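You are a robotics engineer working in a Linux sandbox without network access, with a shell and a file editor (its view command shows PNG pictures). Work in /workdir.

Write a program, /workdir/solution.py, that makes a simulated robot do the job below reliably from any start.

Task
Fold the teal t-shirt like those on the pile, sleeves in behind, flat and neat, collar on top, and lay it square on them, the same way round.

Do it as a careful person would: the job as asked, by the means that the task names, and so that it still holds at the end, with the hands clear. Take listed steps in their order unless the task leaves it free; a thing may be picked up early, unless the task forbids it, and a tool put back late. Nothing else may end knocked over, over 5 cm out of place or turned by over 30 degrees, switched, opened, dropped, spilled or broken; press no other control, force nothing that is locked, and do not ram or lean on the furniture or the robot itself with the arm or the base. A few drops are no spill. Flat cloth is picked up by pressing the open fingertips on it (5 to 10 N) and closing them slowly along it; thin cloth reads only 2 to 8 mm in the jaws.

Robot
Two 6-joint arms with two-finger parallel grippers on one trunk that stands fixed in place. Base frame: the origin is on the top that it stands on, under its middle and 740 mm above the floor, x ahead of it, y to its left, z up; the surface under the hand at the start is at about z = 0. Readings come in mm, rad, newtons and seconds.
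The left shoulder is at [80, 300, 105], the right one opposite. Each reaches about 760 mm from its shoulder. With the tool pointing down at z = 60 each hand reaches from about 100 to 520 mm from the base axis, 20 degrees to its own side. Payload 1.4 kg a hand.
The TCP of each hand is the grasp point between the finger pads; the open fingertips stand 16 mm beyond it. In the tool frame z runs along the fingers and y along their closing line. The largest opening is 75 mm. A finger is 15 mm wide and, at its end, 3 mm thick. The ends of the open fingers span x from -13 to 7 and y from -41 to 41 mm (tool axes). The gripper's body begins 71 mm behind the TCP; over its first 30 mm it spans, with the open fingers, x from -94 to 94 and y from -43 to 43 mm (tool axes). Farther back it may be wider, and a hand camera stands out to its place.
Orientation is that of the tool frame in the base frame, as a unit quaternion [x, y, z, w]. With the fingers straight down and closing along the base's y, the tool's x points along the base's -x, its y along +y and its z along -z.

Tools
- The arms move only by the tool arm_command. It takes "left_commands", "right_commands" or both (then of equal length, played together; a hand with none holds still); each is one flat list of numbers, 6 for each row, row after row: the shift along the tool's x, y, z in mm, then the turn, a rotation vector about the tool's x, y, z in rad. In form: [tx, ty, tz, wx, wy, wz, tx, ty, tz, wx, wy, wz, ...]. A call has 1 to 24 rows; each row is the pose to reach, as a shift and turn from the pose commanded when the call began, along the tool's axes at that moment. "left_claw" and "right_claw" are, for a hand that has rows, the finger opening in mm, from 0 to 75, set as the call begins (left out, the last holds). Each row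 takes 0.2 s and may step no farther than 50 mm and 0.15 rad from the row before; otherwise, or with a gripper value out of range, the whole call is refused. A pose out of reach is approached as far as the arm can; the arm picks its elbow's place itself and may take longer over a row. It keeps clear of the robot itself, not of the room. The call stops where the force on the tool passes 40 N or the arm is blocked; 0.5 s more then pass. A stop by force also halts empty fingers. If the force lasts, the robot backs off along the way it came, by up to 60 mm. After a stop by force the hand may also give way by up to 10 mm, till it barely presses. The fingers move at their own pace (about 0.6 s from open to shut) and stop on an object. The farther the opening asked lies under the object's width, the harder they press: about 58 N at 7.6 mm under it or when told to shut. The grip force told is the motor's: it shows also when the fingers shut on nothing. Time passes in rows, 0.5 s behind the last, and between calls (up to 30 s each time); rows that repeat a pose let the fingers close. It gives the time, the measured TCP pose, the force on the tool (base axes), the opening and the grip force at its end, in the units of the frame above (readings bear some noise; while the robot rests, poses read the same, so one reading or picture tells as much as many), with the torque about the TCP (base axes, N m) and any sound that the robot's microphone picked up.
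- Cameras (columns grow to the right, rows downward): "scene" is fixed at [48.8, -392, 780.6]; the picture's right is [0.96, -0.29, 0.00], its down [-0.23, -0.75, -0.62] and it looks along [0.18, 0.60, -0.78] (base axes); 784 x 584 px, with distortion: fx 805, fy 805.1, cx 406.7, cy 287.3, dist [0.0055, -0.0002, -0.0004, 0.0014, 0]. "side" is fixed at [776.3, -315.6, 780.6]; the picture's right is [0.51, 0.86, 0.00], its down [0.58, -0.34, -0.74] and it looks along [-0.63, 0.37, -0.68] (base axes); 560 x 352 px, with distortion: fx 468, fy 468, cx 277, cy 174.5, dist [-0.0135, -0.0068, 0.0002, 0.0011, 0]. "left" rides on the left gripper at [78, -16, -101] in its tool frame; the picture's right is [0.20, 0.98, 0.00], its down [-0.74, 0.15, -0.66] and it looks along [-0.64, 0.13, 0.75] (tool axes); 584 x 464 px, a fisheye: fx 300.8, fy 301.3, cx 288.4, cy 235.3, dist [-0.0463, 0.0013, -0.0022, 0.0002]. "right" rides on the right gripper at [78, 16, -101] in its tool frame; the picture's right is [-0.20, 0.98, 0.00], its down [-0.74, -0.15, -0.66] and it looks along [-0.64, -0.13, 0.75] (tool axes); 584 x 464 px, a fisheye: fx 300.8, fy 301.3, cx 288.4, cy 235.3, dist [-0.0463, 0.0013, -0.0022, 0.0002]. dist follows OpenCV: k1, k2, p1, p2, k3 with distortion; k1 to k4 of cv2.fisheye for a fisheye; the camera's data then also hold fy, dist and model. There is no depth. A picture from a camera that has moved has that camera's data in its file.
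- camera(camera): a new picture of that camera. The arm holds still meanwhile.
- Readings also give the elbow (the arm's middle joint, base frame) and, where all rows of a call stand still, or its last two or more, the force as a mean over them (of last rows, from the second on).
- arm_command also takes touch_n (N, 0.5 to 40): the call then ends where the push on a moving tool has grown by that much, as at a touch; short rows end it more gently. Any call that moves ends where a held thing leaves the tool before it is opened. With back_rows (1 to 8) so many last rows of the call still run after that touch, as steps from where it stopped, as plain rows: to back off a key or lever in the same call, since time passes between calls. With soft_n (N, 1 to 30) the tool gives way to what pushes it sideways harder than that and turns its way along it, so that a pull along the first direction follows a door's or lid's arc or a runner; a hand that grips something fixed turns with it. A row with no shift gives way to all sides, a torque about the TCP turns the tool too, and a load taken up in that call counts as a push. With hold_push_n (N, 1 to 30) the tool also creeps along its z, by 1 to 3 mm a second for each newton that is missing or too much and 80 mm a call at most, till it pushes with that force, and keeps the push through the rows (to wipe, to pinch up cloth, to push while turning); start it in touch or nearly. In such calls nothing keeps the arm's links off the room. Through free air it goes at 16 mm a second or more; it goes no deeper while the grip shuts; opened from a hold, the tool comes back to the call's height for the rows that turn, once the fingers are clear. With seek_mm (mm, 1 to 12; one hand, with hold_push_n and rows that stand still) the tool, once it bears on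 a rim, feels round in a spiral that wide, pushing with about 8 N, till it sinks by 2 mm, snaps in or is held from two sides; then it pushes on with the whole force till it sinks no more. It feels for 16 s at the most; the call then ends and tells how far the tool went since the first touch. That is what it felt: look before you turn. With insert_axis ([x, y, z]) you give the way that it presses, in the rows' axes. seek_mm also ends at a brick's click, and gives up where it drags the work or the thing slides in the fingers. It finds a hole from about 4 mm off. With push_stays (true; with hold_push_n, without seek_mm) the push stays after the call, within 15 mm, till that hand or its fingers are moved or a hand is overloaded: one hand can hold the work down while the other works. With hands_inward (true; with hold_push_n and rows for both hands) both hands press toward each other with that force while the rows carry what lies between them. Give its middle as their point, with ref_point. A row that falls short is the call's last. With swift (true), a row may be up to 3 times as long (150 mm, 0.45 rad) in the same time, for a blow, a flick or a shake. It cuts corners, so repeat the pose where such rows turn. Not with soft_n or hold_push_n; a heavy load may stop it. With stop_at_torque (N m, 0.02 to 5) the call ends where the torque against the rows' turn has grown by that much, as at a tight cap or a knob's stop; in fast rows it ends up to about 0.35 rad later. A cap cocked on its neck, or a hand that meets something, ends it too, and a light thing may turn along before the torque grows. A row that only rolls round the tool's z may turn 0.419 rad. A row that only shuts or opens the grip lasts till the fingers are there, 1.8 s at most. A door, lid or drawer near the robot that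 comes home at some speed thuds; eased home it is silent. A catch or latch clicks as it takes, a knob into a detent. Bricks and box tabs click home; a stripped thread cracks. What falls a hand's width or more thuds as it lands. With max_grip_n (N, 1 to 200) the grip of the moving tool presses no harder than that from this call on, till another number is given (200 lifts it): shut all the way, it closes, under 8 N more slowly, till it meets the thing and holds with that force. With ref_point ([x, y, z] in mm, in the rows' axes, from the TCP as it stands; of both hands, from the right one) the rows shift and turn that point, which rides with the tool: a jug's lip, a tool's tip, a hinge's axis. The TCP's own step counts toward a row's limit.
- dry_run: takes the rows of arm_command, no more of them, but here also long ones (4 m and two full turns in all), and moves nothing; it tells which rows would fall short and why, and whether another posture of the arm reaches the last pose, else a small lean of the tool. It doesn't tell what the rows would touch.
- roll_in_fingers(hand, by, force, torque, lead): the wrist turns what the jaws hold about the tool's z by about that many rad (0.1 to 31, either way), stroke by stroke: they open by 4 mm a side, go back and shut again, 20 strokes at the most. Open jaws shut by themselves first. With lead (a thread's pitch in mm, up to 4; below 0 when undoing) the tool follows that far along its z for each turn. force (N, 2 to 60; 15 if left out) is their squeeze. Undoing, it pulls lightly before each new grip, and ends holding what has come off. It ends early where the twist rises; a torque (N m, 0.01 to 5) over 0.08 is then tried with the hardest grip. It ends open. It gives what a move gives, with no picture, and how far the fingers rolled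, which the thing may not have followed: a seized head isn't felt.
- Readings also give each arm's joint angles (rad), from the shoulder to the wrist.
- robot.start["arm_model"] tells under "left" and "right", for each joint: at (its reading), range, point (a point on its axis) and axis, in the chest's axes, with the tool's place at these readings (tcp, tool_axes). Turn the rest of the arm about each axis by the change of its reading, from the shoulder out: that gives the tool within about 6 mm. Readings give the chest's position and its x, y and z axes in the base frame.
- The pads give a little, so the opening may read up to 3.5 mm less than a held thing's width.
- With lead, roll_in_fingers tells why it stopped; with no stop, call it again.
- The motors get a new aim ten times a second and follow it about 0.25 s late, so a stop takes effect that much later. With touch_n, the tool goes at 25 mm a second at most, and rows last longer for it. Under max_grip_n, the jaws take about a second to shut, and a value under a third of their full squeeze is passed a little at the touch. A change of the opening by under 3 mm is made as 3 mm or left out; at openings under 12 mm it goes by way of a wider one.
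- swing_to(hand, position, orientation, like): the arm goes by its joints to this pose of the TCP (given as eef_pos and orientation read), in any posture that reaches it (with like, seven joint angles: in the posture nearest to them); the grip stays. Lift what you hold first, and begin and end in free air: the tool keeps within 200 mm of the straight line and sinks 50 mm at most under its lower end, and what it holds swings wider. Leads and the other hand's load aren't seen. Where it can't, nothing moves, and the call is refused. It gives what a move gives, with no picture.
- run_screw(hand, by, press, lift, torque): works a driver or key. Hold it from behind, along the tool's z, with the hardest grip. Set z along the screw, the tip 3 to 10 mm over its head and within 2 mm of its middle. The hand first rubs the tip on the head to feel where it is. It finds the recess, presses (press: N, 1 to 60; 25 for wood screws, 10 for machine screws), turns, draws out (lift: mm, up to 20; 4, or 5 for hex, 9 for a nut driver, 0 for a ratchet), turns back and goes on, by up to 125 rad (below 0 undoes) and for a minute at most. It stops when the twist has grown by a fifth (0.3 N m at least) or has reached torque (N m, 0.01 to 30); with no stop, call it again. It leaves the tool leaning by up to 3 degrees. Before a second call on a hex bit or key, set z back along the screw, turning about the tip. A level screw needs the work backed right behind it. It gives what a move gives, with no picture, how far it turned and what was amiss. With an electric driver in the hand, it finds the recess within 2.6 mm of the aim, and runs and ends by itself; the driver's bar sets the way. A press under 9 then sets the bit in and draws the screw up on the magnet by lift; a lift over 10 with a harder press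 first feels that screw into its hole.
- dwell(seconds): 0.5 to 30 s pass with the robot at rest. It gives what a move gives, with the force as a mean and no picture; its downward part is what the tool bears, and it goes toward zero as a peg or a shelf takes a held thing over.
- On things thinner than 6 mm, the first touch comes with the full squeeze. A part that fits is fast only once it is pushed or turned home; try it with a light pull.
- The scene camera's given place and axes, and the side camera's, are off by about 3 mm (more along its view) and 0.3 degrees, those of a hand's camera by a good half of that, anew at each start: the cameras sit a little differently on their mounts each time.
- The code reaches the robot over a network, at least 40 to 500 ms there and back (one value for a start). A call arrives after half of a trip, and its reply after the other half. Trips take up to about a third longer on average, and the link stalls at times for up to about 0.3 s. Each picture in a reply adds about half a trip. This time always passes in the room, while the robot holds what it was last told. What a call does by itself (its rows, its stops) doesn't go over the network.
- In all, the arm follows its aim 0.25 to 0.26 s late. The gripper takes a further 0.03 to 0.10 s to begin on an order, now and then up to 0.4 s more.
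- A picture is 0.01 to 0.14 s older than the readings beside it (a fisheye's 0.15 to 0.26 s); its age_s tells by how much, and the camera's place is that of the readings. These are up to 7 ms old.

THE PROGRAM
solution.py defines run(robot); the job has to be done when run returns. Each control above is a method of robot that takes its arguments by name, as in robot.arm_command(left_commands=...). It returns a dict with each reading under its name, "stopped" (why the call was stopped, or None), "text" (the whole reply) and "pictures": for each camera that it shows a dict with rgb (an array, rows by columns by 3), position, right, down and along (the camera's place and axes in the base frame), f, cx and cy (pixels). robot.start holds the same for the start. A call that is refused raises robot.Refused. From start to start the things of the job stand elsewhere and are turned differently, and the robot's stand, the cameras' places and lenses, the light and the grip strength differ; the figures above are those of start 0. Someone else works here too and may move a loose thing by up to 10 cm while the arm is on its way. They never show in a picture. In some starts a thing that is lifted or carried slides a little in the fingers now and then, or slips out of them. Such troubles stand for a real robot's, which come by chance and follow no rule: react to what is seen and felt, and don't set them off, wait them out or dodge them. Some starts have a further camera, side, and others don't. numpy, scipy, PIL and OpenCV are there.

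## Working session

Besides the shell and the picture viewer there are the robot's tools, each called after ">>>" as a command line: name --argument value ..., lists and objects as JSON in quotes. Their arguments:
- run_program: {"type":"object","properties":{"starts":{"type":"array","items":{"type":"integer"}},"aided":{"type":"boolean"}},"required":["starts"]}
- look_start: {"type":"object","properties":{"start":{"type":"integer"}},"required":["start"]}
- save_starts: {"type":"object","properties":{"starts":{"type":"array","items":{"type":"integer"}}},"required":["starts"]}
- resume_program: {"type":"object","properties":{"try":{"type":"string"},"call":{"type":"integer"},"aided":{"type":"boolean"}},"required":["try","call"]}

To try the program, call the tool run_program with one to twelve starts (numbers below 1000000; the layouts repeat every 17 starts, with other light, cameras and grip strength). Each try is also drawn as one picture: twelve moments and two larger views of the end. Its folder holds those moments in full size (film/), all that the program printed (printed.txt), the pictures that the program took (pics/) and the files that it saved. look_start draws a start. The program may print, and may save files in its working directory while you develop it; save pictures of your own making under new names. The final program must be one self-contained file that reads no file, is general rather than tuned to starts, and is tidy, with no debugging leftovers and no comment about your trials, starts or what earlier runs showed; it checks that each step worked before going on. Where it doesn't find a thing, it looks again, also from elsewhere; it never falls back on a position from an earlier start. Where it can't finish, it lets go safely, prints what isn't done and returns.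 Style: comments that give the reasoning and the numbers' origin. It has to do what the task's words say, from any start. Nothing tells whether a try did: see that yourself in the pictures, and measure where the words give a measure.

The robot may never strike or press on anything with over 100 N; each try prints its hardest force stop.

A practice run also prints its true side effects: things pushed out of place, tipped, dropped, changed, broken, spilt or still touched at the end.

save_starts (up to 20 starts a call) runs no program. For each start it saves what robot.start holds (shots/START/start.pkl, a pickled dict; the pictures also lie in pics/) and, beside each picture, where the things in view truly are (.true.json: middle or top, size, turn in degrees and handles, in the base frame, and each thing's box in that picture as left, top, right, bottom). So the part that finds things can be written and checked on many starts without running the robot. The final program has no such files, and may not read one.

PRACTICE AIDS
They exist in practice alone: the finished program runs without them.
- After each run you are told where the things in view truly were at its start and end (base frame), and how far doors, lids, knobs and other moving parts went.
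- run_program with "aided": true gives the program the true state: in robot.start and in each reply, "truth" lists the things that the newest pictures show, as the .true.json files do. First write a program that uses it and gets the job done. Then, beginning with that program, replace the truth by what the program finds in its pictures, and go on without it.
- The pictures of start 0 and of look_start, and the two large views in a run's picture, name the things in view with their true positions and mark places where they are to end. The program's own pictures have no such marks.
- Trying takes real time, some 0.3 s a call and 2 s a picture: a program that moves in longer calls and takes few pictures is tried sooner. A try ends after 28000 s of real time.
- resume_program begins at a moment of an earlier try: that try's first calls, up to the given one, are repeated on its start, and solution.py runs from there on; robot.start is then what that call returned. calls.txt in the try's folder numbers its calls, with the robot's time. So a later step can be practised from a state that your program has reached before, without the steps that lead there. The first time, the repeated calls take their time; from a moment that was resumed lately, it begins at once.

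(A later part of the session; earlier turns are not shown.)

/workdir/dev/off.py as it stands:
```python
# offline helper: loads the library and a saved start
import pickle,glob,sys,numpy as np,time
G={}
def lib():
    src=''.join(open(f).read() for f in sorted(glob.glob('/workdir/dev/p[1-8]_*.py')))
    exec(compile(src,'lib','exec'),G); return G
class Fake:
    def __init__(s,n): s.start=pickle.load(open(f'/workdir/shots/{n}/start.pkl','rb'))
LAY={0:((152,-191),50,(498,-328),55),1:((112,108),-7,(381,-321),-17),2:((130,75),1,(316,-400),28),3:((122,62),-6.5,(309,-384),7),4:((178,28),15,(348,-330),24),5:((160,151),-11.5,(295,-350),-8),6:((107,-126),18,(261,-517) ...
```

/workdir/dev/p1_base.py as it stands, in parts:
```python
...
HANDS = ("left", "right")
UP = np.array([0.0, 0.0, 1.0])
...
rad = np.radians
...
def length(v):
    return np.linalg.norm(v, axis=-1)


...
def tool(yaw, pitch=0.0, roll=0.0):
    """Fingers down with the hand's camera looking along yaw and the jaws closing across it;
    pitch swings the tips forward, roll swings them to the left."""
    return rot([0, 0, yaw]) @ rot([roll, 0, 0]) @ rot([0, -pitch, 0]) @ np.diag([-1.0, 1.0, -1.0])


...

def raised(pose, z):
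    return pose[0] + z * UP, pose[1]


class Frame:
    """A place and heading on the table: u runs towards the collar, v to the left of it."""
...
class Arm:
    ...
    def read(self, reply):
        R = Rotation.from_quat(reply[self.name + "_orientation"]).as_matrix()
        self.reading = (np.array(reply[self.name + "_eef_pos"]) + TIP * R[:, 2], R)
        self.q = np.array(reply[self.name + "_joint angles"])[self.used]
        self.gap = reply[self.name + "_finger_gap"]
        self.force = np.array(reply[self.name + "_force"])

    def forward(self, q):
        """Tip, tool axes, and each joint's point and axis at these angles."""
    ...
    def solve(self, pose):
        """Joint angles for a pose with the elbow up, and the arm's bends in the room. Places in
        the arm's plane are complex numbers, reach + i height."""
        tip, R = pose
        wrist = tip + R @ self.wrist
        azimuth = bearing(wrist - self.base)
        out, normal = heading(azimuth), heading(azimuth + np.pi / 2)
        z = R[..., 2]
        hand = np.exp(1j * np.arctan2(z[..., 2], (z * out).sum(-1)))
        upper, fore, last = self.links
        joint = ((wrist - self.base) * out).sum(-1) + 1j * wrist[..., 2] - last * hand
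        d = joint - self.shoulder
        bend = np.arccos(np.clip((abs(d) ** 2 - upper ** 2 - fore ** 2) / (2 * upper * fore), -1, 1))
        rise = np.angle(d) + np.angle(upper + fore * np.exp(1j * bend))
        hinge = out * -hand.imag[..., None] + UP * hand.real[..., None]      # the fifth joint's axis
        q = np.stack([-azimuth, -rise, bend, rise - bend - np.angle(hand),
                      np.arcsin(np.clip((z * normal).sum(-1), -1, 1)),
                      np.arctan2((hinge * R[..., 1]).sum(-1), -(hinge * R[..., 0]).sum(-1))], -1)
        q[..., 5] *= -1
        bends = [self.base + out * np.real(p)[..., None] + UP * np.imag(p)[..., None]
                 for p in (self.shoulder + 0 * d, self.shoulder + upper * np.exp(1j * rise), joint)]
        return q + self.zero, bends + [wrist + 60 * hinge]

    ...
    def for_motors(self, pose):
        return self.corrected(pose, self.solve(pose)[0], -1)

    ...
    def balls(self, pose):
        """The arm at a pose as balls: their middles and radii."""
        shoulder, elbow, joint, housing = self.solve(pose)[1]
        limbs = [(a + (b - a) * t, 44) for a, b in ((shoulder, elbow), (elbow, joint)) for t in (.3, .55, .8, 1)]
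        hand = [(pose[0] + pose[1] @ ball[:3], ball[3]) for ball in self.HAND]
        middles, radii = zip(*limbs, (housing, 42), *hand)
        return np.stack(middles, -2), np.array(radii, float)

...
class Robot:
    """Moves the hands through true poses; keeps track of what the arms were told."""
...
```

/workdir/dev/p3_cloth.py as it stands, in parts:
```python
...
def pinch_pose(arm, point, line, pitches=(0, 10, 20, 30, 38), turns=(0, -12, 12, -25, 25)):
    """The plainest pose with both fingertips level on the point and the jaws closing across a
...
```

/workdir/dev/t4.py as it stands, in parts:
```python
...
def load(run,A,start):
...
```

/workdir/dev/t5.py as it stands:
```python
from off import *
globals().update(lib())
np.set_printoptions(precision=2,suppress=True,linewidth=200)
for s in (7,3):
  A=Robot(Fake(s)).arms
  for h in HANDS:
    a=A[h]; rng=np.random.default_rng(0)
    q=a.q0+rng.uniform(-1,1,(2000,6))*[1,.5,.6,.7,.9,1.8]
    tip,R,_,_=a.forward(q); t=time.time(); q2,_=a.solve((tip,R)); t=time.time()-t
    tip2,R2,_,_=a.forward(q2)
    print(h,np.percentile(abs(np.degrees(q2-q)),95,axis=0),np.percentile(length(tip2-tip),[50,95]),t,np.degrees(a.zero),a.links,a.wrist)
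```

View /workdir/dev/v.png

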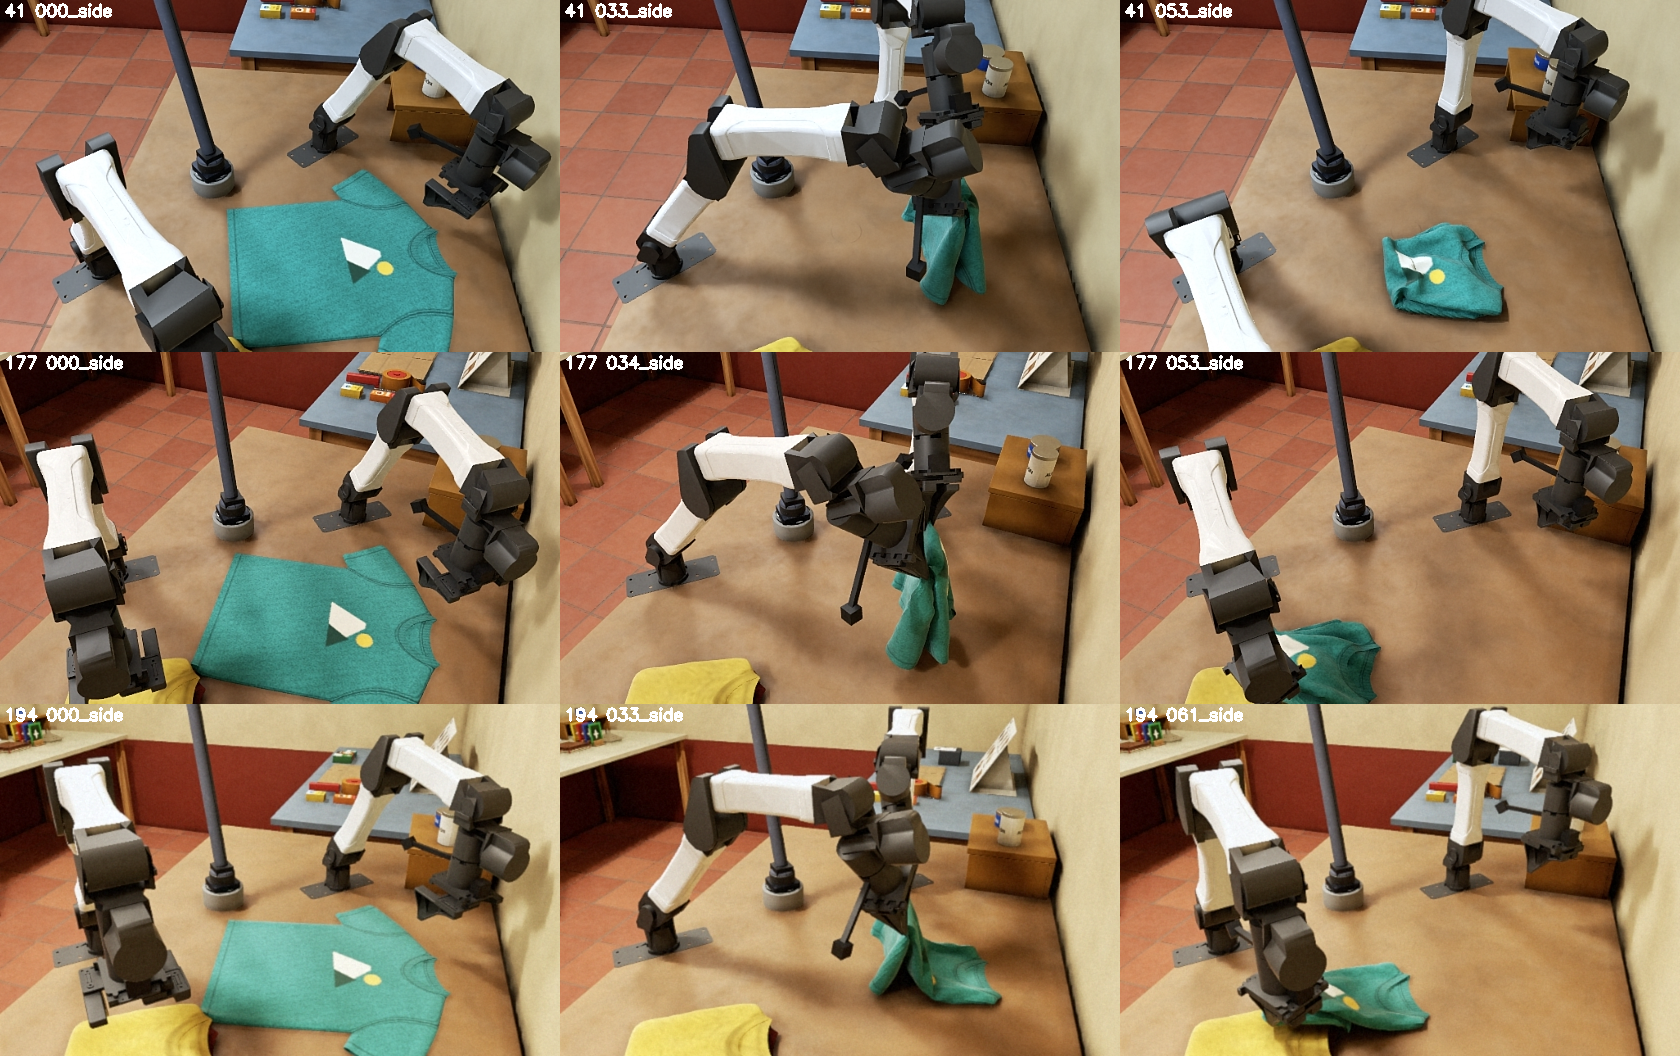

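```bash
cd /workdir/runs; for s in 41 177 109; do echo == $s; grep -E "press|shut|^  up|down|deg" 008_start$s/log.txt | sed -n '9,25p' | cut -c1-150; done; which gcc cc clang g++; cd ../dev; python3 - <<'E'
from off import *
globals().update(lib())
np.set_printoptions(precision=2,suppress=True,linewidth=200)
A=Robot(Fake(11)).arms
for h in HANDS: print(h,A[h].axes,A[h].points,np.degrees(A[h].limits),A[h].wrist,sep='\n')
E
```

```text
== 41
(244, -120, 57.7 deg)
  press l t 26.3 tip [371.8 255.   -0.7] lag [ 8.1 -4.8 12. ] [-1.5 -2.3  0. ] F [ 0.6 -0.3  5.5] gap 39.5 0.7
  press r t 26.3 tip [193.5 -29.2   7.4] lag [ 2.3  6.1 12. ] [ 1.9 -1.   0.2] F [-0.7 -0.7  7.3] gap 39.9 0.0
  shut l t 32.5 tip [370.4 254.2  -0.7] lag [ 6.7 -5.7 11.9] [-1.5 -2.   0.1] F [-0.3 -0.6  5.2] gap 3.5 56.2
  shut r t 32.5 tip [192.7 -29.4   7.5] lag [ 1.4  5.9 12.1] [ 2.  -0.5 -0. ] F [-1.4  0.8  7.1] gap 4.5 14.6
  up l t 36.0 tip [535.4 151.9 168.3] lag [-2.5  2.6 -2.7] [ 0.4  1.  -0. ] F [-10.3   3.1  -5.8] gap 3.5 56.0
  up r t 36.0 tip [ 357.2 -132.9  169.4] lag [-2.   0.6 -2.6] [-0.2  0.6 -0.2] F [-0.2  0.7 -1.7] gap 4.2 13.8
  down l t 39.2 tip [389.9 243.9   7.2] lag [ 3.1 -0.9  0.5] [-0.4 -0.4 -0.1] F [ 2.  -2.7  2.2] gap 3.5 56.3
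  down r t 39.2 tip [209.6 -37.1  12.2] lag [1.8 0.8 4.2] [ 0.5 -0.6  0.1] F [-0.3 -2.9  1.6] gap 4.2 14.6
  press l t 49.0 tip [313.5  94.3   8.3] lag [ 15.6 -14.5  23.2] [-3.6 -4.4  0. ] F [-1.7  2.3  7.5] gap 70.0 0.0
  press r t 49.0 tip [414.3  39.9   7.6] lag [ 5.2 14.6 30.3] [ 4.2 -1.6 -0.2] F [-7.5 -4.1  8.8] gap 69.6 0.1
  shut l t 52.3 tip [315.8  90.    9. ] lag [ 17.8 -18.8  24.2] [-4.2 -5.  -0.1] F [-0.3  0.2  6. ] gap 6.6 30.9
  shut r t 52.3 tip [406.8  35.8   7.4] lag [-2.4 10.5 29.8] [ 3.6  0.6 -0.5] F [-0.6 -0.1  9.6] gap 3.1 55.8
  up l t 55.7 tip [353.4 155.4 229.3] lag [ 3.2 -3.2  2.6] [-0.7 -0.7 -0.4] F [ 0.4 -0.7 -0.7] gap 6.3 31.1
  up r t 55.7 tip [443.7  99.  221.4] lag [-4.1  2.3 -6.8] [-0.4  0.8  0.4] F [8.6 5.8 5.6] gap 2.8 55.8
  down l t 60.3 tip [248.2 -15.7  26.2] lag [ 4.9 -5.3  9.7] [-1.6 -1.6 -0.1] F [ 0.6 -0.7  2.5] gap 6.3 30.9
  down r t 60.3 tip [342.2 -66.5  18.6] lag [1.4 5.9 0.6] [ 0.9 -0.7  0.3] F [5.1 2.9 1.1] gap 2.8 55.9
== 177
(251, -125, 60.2 deg)
  press l t 29.8 tip [360.7 256.5  -0.8] lag [ 7.6 -4.8 11.5] [-1.7 -2.3  0. ] F [-0.7 -1.1  5.8] gap 40.0 0.8
  press r t 29.8 tip [197.  -37.7   7.2] lag [ 2.6  5.6 11.5] [ 1.9 -0.7 -0. ] F [-2.7 -2.8  6.6] gap 40.3 0.3
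  shut l t 36.1 tip [359.7 256.5  -0.6] lag [ 6.6 -4.8 11.6] [-1.8 -1.9  0.1] F [-0.1 -0.7  4.5] gap 5.5 39.9
  shut r t 36.1 tip [196.5 -37.9   7. ] lag [ 2.1  5.4 11.3] [ 1.9 -0.5 -0. ] F [0.6 0.8 6.8] gap 3.7 10.5
  up l t 39.3 tip [529.7 159.7 170.2] lag [-3.3  2.8 -0.8] [0.4 0.9 0. ] F [-1.8  0.2 -0.6] gap 5.2 38.3
  up r t 39.3 tip [ 365.5 -132.   169.9] lag [-1.2  1.5 -2.1] [-0.4  0.5 -0.1] F [3.6 2.2 1.2] gap 3.7 9.9
  down l t 42.6 tip [376.8 245.2   7.8] lag [-0.9 -0.6  1. ] [-0.1  0.  -0.3] F [6.1 1.3 0.6] gap 5.2 38.2
  down r t 42.6 tip [213.5 -43.4  11.5] lag [2.2 1.1 3.5] [ 0.4 -0.4  0.1] F [ 0.7 -0.5  0.8] gap 3.7 10.0
  press l t 52.0 tip [318.6  89.3   8.3] lag [ 15.8 -13.6  23.1] [-3.6 -4.1  0.4] F [-3.   1.5  9.1] gap 69.6 0.1
  press r t 52.0 tip [421.   37.    8.1] lag [ 5.9 13.2 30.7] [ 4.5 -1.5 -0.5] F [3.5 3.  7.7] gap 69.6 0.1
  shut l t 58.1 tip [321.3  85.7   9. ] lag [ 18.5 -17.1  24.2] [-4.3 -4.8  0.3] F [-0.5  0.3  6.4] gap 6.7 34.7
  shut r t 58.1 tip [412.3  32.2   7.4] lag [-3.   8.4 29.8] [ 3.   0.6 -0.7] F [-4.1 -1.3  7.6] gap 4.1 15.6
  up l t 61.1 tip [355.2 150.3 227.9] lag [ 3.1 -3.6  1.2] [-0.6 -0.7 -0.5] F [-3.1  1.2 -6.7] gap 6.7 33.5
  up r t 61.1 tip [449.8  95.  224. ] lag [-2.6 -1.4 -4.4] [-0.3  0.9  0.4] F [1.3 0.2 1.2] gap 4.1 14.2
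  down l t 65.4 tip [257.2 -23.1  24.5] lag [ 4.7 -3.5  8. ] [-1.2 -1.2 -0.2] F [1.9 1.8 1.4] gap 6.7 33.9
  down r t 65.4 tip [351.7 -75.3  18. ] lag [-1.2  1.9 -0. ] [0.6 0.6 0.1] F [4.9 2.6 0.8] gap 4.1 14.2
== 109
(245, -120, 58.6 deg)
  press l t 26.8 tip [365.8 255.6  -1.1] lag [ 8.1 -5.9 12.8] [-1.7 -2.6 -0. ] F [-3.2 -0.1  6.7] gap 39.7 0.1
  press r t 26.8 tip [193.2 -29.9   7.3] lag [ 2.2  6.1 12. ] [ 2.  -0.8  0. ] F [0.  1.2 6.7] gap 40.0 0.1
  shut l t 33.0 tip [365.3 255.5  -0.9] lag [ 7.6 -6.  12.9] [-1.7 -2.2 -0. ] F [1.5 0.  7.4] gap 4.5 56.0
  shut r t 33.0 tip [192.  -29.5   7.4] lag [ 0.9  6.5 12.1] [ 2.1 -0.6 -0.2] F [0.6 1.6 7.3] gap 3.2 24.2
  up l t 36.6 tip [531.9 155.1 168.5] lag [-2.8  1.1 -2.4] [ 0.2  0.7 -0.1] F [11.3 -1.4  5.4] gap 4.2 56.1
  up r t 36.6 tip [ 359.4 -132.2  170. ] lag [-1.  -0.5 -2. ] [-0.   0.5 -0.3] F [ 2.   1.4 -0.3] gap 3.2 24.0
  down l t 39.8 tip [382.1 245.5   6.4] lag [ 0.2 -1.5 -0.4] [-0.3  0.2  0. ] F [ 4.1 -1.6  0.4] gap 4.2 56.6
  down r t 39.8 tip [209.8 -38.4  12.6] lag [2.2 0.  4.6] [ 0.7 -0.3  0.1] F [2.  2.5 2.1] gap 3.2 24.6
  press l t 49.3 tip [320.6  89.9   8.7] lag [ 17.  -13.8  24.3] [-3.7 -4.6 -0.1] F [-1.2 -0.6  6. ] gap 69.8 0.0
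  press r t 49.3 tip [420.7  35.1   7.6] lag [ 5.8 13.  30.8] [ 4.4 -1.7 -0.4] F [-1.4  0.3  9.3] gap 69.8 0.0
  shut l t 52.5 tip [322.4  86.    9.2] lag [ 18.8 -17.6  25. ] [-4.3 -5.3 -0.5] F [-0.7 -0.5  6.8] gap 6.4 45.3
  shut r t 52.5 tip [411.   32.6   7.3] lag [-4.  10.5 30.2] [ 3.6  0.7 -0.5] F [-0.4 -0.7  9. ] gap 3.8 55.2
  up l t 55.8 tip [356.7 151.1 228.3] lag [ 0.9 -3.7  1.7] [-0.6 -0.9 -1.1] F [-2.4 -1.  -3.4] gap 6.1 44.7
  up r t 55.8 tip [449.8  96.1 217.6] lag [ -4.5   1.7 -10.7] [-0.6  1.8  0.2] F [-4.9 -2.6 -3.1] gap 3.5 55.6
  down l t 60.7 tip [256.  -19.9  25. ] lag [ 4.4 -3.9  8.5] [-1.3 -1.7 -0.5] F [-0.8  4.8 -0.1] gap 6.1 44.9
  down r t 60.7 tip [349.5 -70.7  18. ] lag [-0.6  5.7  0. ] [1.  0.1 0.3] F [-5.  -0.3  1.6] gap 3.5 56.2
left
[[ 0.    0.   -1.  ]
 [ 0.01  1.    0.  ]
 [ 0.01  1.    0.  ]
 [ 0.01  1.    0.  ]
 [ 1.   -0.01 -0.03]
 [ 0.03  0.01  1.  ]]
[[ 60.  299.8  64.1]
 [ 80.  299.6 105. ]
 [194.8 298.9 342.8]
 [447.  297.2 349. ]
 [484.6 297.  274.1]
 [444.2 297.1 239.8]]
[[-148.  173.]
 [ -88.  118.]
 [   2.  175.]
 [ -88.   88.]
 [   2.  178.]
 [-118.  118.]]
[ -43.97    0.02 -182.38]
right
[[ 0.    0.    1.  ]
 [-0.01  1.    0.  ]
 [-0.01  1.    0.  ]
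 [-0.01  1.    0.  ]
 [-1.   -0.01  0.03]
 [-0.03  0.01 -1.  ]]
[[  60.  -300.2   64.1]
 [  80.  -300.   105. ]
 [ 198.2 -299.3  341.1]
 [ 449.9 -297.6  356.7]
 [ 486.9 -297.4  281.4]
 [ 446.2 -297.5  247.4]]
[[-148.  173.]
 [ -88.  118.]
 [   2.  175.]
 [ -88.   88.]
 [   2.  178.]
 [-118.  118.]]
[ -43.95   -0.02 -182.35]which: no gcc in (/usr/local/sbin:/usr/local/bin:/usr/sbin:/usr/bin:/sbin:/bin)
which: no cc in (/usr/local/sbin:/usr/local/bin:/usr/sbin:/usr/bin:/sbin:/bin)
which: no clang in (/usr/local/sbin:/usr/local/bin:/usr/sbin:/usr/bin:/sbin:/bin)
which: no g++ in (/usr/local/sbin:/usr/local/bin:/usr/sbin:/usr/bin:/sbin:/bin)
```

```bash
cd /workdir/dev; python3 - <<'E'
import re
s=open('p1_base.py').read()
s=s.replace("""np.arctan2((hinge * R[..., 1]).sum(-1), -(hinge * R[..., 0]).sum(-1))], -1)
        q[..., 5] *= -1
""","""np.arctan2(-(hinge * R[..., 1]).sum(-1), -(hinge * R[..., 0]).sum(-1))], -1)
        q[..., [0, 4, 5]] *= self.side      # the right arm is the left one's mirror image
""")
open('p1_base.py','w').write(s)
s=open('p3_cloth.py').read()
s=s[:s.index('def raised')].rstrip()+'\n'
open('p3_cloth.py','w').write(s)
E
python3 t5.py; cat > t6.py <<'E'
from off import *
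import re
globals().update(lib())
np.set_printoptions(precision=2,suppress=True,linewidth=200)
A=Robot(Fake(7)).arms
for h,e in pickle.load(open('err7.pkl','rb')).items(): A[h].error=e
f=Frame((227,-108),rad(57.3))
rows={}
for fn in glob.glob('/workdir/runs/008_*/log.txt'):
    L=[l for l in open(fn) if l.startswith('  press')][:6]
    for i,l in enumerate(L):
        v=[np.array(x.split(),float) for x in re.findall(r'\[([^\]]*)\]',l)]
        rows.setdefault(i,[]).append(np.concatenate(v))
for i,r in rows.items():
    r=np.median(r,0); h=HANDS[i%2]; a=A[h]; tip=r[:3]
    R=pinch_pose(a,tip*[1,1,0]+4*UP,f.yaw)[1] if i<4 else tool(f.yaw+rad((-75,60)[i%2]),rad(35))
    q=a.solve(a.for_motors((tip,R)))[0]; t,_,p,ax=a.forward(q); J=np.c_[np.cross(ax,t-p),ax].T
    dq=np.linalg.solve(J,np.r_[r[3:6],rad(r[6:9])]); tau=J[:3].T@(r[11]*UP)
    print(h,tip,'F',r[9:12],'dq deg',np.degrees(dq),'tau',tau/1e3,'K',tau/dq/1e3)
E
python3 t6.py
```

```text
left [0.   0.01 0.02 0.01 0.   0.  ] [0.02 0.05] 0.0032351016998291016 [  0.01  90.    13.76 -13.76  90.     0.  ] [264.02 252.23  74.  ] [ -44.     -0.03 -182.26]
right [0.   0.01 0.02 0.01 0.   0.  ] [0.02 0.05] 0.0031697750091552734 [  0.    89.99  13.79 -13.77  90.    -0.  ] [263.99 252.19  74.02] [ -44.     -0.03 -182.32]
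left [0.   0.   0.01 0.01 0.   0.  ] [0.01 0.02] 0.00322723388671875 [ -0.    90.01  13.73 -13.75  90.    -0.01] [264.01 252.28  74.02] [ -44.02   -0.05 -182.25]
right [0.   0.01 0.03 0.02 0.   0.01] [0.04 0.07] 0.0032339096069335938 [  0.01  90.    13.77 -13.76  90.     0.  ] [264.04 252.27  74.01] [ -44.03    0.01 -182.37]
left [506.5  168.95  -0.8 ] F [-1.5  0.8  7.5] dq deg [ 0.02 -2.38 -1.28  0.13 -1.86  0.19] tau [ 0.   -3.36 -1.88  0.01 -0.37  0.02] K [ 0.   80.91 84.26  3.76 11.33  7.4 ]
right [ 329.5 -112.7    4.5] F [0.25 0.15 6.95] dq deg [ 0.09 -1.66 -1.08  0.53  0.56  0.03] tau [ 0.   -2.13 -1.37  0.27  0.11 -0.  ] K [ 0.   73.3  72.82 29.36 10.91 -1.05]
left [363.2  254.9   -0.75] F [ 0.45 -0.35  5.75] dq deg [-0.01 -1.38 -0.85 -0.1  -1.57  0.07] tau [ 0.   -1.67 -1.27  0.05 -0.26  0.02] K [ -0.    69.61  85.87 -32.49   9.57  14.1 ]
right [194.2  -35.7    7.35] F [-0.1  -0.85  6.8 ] dq deg [ 0.01 -1.66 -0.95  0.56 -0.16  0.01] tau [ 0.   -1.88 -1.3   0.29 -0.02  0.  ] K [ 0.   64.79 78.41 29.55  8.58  1.78]
left [318.9   89.6    9.55] F [-0.9   0.75  7.05] dq deg [ 0.09 -1.89 -1.54 -1.85  0.39  0.09] tau [ 0.   -2.28 -2.37 -0.8   0.15  0.02] K [ 0.   69.03 87.94 24.74 21.42 10.44]
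right [404.9   25.4    7.85] F [-1.15  0.1   7.15] dq deg [ 0.07 -2.25 -1.29 -0.49 -2.48  0.54] tau [ 0.   -3.21 -1.93 -0.15 -0.48 -0.01] K [ 0.   81.81 85.42 17.46 11.13 -0.79]
```

```bash
cd /workdir/dev; cat e4.py; cat t1.py; grep -h -i -B1 -A3 "meet\|fall short" /workdir/runs/*/log.txt /workdir/runs/*/printed.txt | cut -c1-400 | head -20; grep -l dry_run e*.py
```

```text
def run(robot):
    t0=time.time(); bot=Robot(robot); A=bot.arms
    views=[View(robot.start['pictures'][c],A.get(c)) for c in robot.start['pictures']]
    for a in [(15,330,125,35),(50,235,130,0),(55,170,130,-35),(30,400,100,10,20)]:
        bot.travel({h:look_pose(A[h],*a) for h in HANDS},claws={h:0 for h in HANDS}); show(bot,'look')
        views+=[bot.look(h) for h in HANDS]
    t=time.process_time()
    f,sc=SHIRT.find(views,'teal',CLOTH_Z); note('rough',f,sc*100,time.process_time()-t)
    f,sh=calibrate(views,A,f); note('fine',f,[None if s is None else round(s,2) for s in sh],time.process_time()-t)
    note('truth',true_frame(truth(bot)['teal t-shirt']))
    for h in HANDS: note(h,np.degrees(A[h].error[:6]),A[h].error[6:9]*1e3,A[h].error[9:])
    cv2.imwrite('top.png',topdown(views,f))
    pickle.dump((robot.start,[(v.picture,v.arm and v.arm.name,v.error_map) for v in views]),open('log.pkl','wb'))
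from off import *
globals().update(lib())
bot=Robot(Fake(7)); A=bot.arms
arm=A['left']
t=time.time(); print(arm.reaches((np.array([400.,100,20]),tool(0.3))),time.time()-t)
P=np.array([[x,y,z] for x in range(100,700,20) for y in range(-200,400,20) for z in (5,170)],float)
R=np.tile(tool(0.0,rad(20)),(len(P),1,1))
t=time.time(); ok=arm.reaches((P,R)); print(ok.mean(),len(P),time.time()-t)
# pinch reach maps: least pitch that reaches, per heading
for yaw in (-15,15,55):
  print('yaw',yaw,'left arm; rows x, columns y from 300 to -200; digit = least pitch/10 (yaw slack 0 | 25)')
  for x in range(700,99,-50):
    line=''
    for slack in (0,25):
      for y in range(300,-201,-50):
        c=[(p,d) for p in (0,10,20,30,40) for d in ((0,) if not slack else (0,-slack,slack))]
        ok=arm.reaches((np.tile([x,y,15.],(len(c),1)),np.array([tool(rad(yaw+d),rad(p)) for p,d in c])))
        line+=(str(c[np.argmax(ok)][0]//10) if ok.any() else '.')+' '
      line+='  |  '
    print('%4d'%x,line)
   own [[217, 120], [273, -70], [254, -10], [263, 10]] z [35.0, 17.0, 80.0, 94.0] neck [292.2   6.6] top 249.0 open 0.1
cut short: None ["left hand out of reach, approached as far as the arm can: row 13 (row 13: the arm would meet the robot's body; short by 6.0 mm and 0.0 rad)"]
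  down l t 122.8 tip [193.6 -37.2  40.3] lag [0. 0. 0.] [0. 0. 0.] F [ 1.5 -0.9  1.1] gap 3.9 56.4
  down r t 122.8 tip [ 304.8 -113.1   33.7] lag [0. 0. 0.] [0. 0. 0.] F [2.4 2.8 1.1] gap 3.9 6.5
cut short: None ["left hand out of reach, approached as far as the arm can: row 1 (row 1: the arm would meet the robot's body; short by 13.0 mm and 0.017 rad)"]
   own [[453, 209], [342, 21], [360, 111], [390, 133]] z [2.0, 5.0, 5.0, 6.0] neck [438.5  82. ] top 159.0 open 0.2
  hover l t 147.2 tip [291.6 318.  133.6] lag [ 1.2 -0.8 -0.2] [ 0.2  0.2 -0.3] F [1.1 0.3 0.8] gap 3.7 55.5
  hover r t 147.2 tip [244.4 -79.7  23.8] lag [-0.2  1.5  1.8] [ 0.2 -0.  -0. ] F [-0.2  0.5  1.4] gap 40.0 0.1
--
   own [[225, 122], [257, -57], [247, -26], [257, 4]] z [32.0, 17.0, 75.0, 96.0] neck [298.9   8.3] top 244.0 open 0.1
cut short: None ["left hand out of reach, approached as far as the arm can: row 14 (row 14: the arm would meet the robot's body; short by 24.0 mm and 0.0 rad)"]
  down l t 115.3 tip [195.7 -39.   36.5] lag [0. 0. 0.] [0. 0. 0.] F [-0.5  0.4  1.6] gap 5.6 33.7
  down r t 115.3 tip [ 303.4 -123.5   18.7] lag [0. 0. 0.] [0. 0. 0.] F [3.4 2.6 2.3] gap 3.2 34.8
cut short: None ["left hand out of reach, approached as far as the arm can: row 1 (row 1: the arm would meet the robot's body; short by 23.0 mm and 0.017 rad)"]
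   own [[474, 250], [359, 36], [359, 110], [378, 154]] z [2.0, 5.0, 5.0, 6.0] neck [431.4  84.9] top 158.0 open 0.2
  hover l t 142.8 tip [288.4 318.2 134.1] lag [-0.1 -0.4  0.1] [ 0.1  0.2 -0.1] F [0.2 0.  0.4] gap 4.9 34.2
  hover r t 142.8 tip [249.8 -81.   22.7] lag [1.7 0.6 0.7] [ 0.2 -0.2 -0.4] F [0.4 0.4 0.5] gap 40.0 0.0
--
   own [[229, 139], [216, -101], [259, -50], [252, 22]] z [44.0, 5.0, 15.0, 97.0] neck [279.7  33.8] top 254.0 open 0.2
cut short: None ["left hand out of reach, approached as far as the arm can: row 14 (row 14: the arm would meet the robot's body; short by 26.0 mm and 0.0 rad)"]
e2.py
```

```bash
cd /workdir/dev; cat e2.py; head -c 1500 /workdir/runs/003_start3/printed.txt; python3 - <<'E'
from off import *
globals().update(lib())
A=Robot(Fake(7)).arms
for h,e in pickle.load(open('err7.pkl','rb')).items(): A[h].error=e
a=A['left']
for p in ([193.6,-37.2,40.3],[195.7,-39,36.5]):
  b=a.balls(a.for_motors((np.array(p),tool(rad(57.3-80),rad(35))))); print((length(b[0][:,:2])-b[1]-55).round(),b[0][-1].round())
E
```

```text
def extra(r):
    return [l for l in r['text'].split('\n') if not l.startswith(('left_','right_','chest','clock','left joints','right joints'))]
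def run(robot):
    t0=time.time()
    b=Bot(robot)
    home={h:b.cmd[h] for h in b.cmd}
    for step in (40,25,12):
        r=b.go(left=([523,-78,70],tool(D(-6),D(30))),right=([136,-34,70],tool(D(-6))),step=step); b.show(f'go{step}'); print(extra(r))
        r=b.still(['left','right'],3); b.show('still'); print(extra(r))
        r=b.go(left=home['left'],right=home['right'],step=step); b.show('home'); print(extra(r))
        r=b.still(['left','right'],3); b.show('still'); print(extra(r))
        for h in b.cmd: b.cmd[h]=b.pose(h)
        r=b.go(left=home['left'],right=home['right'],step=10); b.show('home2'); print(extra(r))
    for step,ex in ((40,0),(40,3),(20,0)):
        r=b.go(left=([400,0,100],tool(D(-6),D(20))),step=step,extra=ex); b.show(f'L{step}'); print(extra(r))
        r=b.go(left=home['left'],step=step,extra=ex); b.show('home'); print(extra(r))
    print(time.time()-t0)
    c,C=b.cmd['left']
    print(robot.dry_run(left_commands=[float(x) for x in list(C.T@(np.array([700,-100,30])-c))+[0,0,0]]))
/workdir/runs/003_start3 ['Refused', 'start']
dict_keys(['stopped', 'text', 'clock', 'left_eef_pos', 'left_orientation', 'left_force', 'left_torque', 'left_finger_gap', 'left_grip_force', 'left_joint angles', 'left_elbow', 'right_eef_pos', 'right_orientation', 'right_force', 'right_torque', 'right_finger_gap', 'right_grip_force', 'right_joint angles', 'right_elbow', 'chest position', 'chest axes', 'truth', 'pictures', 'arm_model'])
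{'name': 'teal t-shirt', 'centre': [352.0, 36.0, 2.0], 'corners': [[141.0, 228.0, 2.0], [103.0, -103.0, 2.0], [437.0, -227.0, 3.0], [494.0, 274.0, 3.0]], 'top_z': 8.0, 'own_corners': [[141.0, 228.0, 2.0], [103.0, -103.0, 2.0], [437.0, -227.0, 3.0], [494.0, 274.0, 3.0]], 'lies_open': 1.0, 'neck': [554.0, 13.0, 2.0]}
start left t 0.0 p [397.6 296.5 109.6] p-c [0. 0. 0.] dR [0. 0. 0.] F [-1.0, 0.5, -0.1] gap 74.9 0.0 None
start right t 0.0 p [ 397.3 -296.2  117.7] p-c [0. 0. 0.] dR [0. 0. 0.] F [0.0, 1.2, -0.8] gap 74.9 0.0 None
still left t 1.1 p [397.7 296.3 109.6] p-c [ 0.1 -0.2  0. ] dR [-0.  -0.  -0.1] F [-0.5, -0.1, 0.6] gap 74.9 0.0 None
still right t 1.1 p [ 397.3 -295.9  117.7] p-c [0.  0.3 0. ] dR [0. 0. 0.] F [-0.5, -0.3, -0.4] gap 74.9 0.1 None
clock: 1.1
left_eef_pos: [397.7, 296.3, 109.6]
left_orientation: [0.001, 1.0, -0.003, -0.011]
left_force: [-0.5, -0.1, 0.6]
left_mean force: [-0.03, -0.01, -0.08]
left_torque: [-0.01, 0.03, 0.03]
left_finger_gap: 74.9
left_grip_force: 0.0
left_joint angles: [0.007, 0.45, 0.0, 1.335, 1.377, 1.566, 0.[179. 170. 162. 156.  95.  51.  23.  18.  55. 114.  88.  63.  51.  28.
 -25.] [ 58.  -0. 100.]
[178. 169. 160. 153.  93.  51.  23.  20.  58. 117.  91.  65.  53.  31.
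 -23.] [60. -2. 96.]
```

```bash
cd /workdir/runs; tail -n 2 004_start3/printed.txt | cut -c1-900
```

```text
53.82629656791687
{'stopped': None, 'text': 'left hand would fall short: row 1 (row 1: joint 4 at its end (1 is at the shoulder); short by 391.0 mm and 0.0 rad; no clear posture reaches the last pose from here)', 'left hand would fall short': 'row 1 (row 1: joint 4 at its end (1 is at the shoulder); short by 391.0 mm and 0.0 rad; no clear posture reaches the last pose from here)', 'truth': [{'name': 'teal t-shirt', 'centre': [352.0, 36.0, 2.0], 'corners': [[141.0, 228.0, 2.0], [103.0, -103.0, 2.0], [437.0, -227.0, 3.0], [494.0, 274.0, 3.0]], 'top_z': 8.0, 'own_corners': [[141.0, 228.0, 2.0], [103.0, -103.0, 2.0], [437.0, -227.0, 3.0], [494.0, 274.0, 3.0]], 'lies_open': 1.0, 'neck': [554.0, 13.0, 2.0]}, {'name': 'folded yellow t-shirt', 'centre': [309.0, -384.0, 31.0], 'size': [189.0, 229.0, 21.0], 'yaw': -83.0, 'tilt': 0, 'foot_top_z': [21.0, 42.0]}, {'name': 'folded red t-shirt', 'centre': [322.0, -386.0
```

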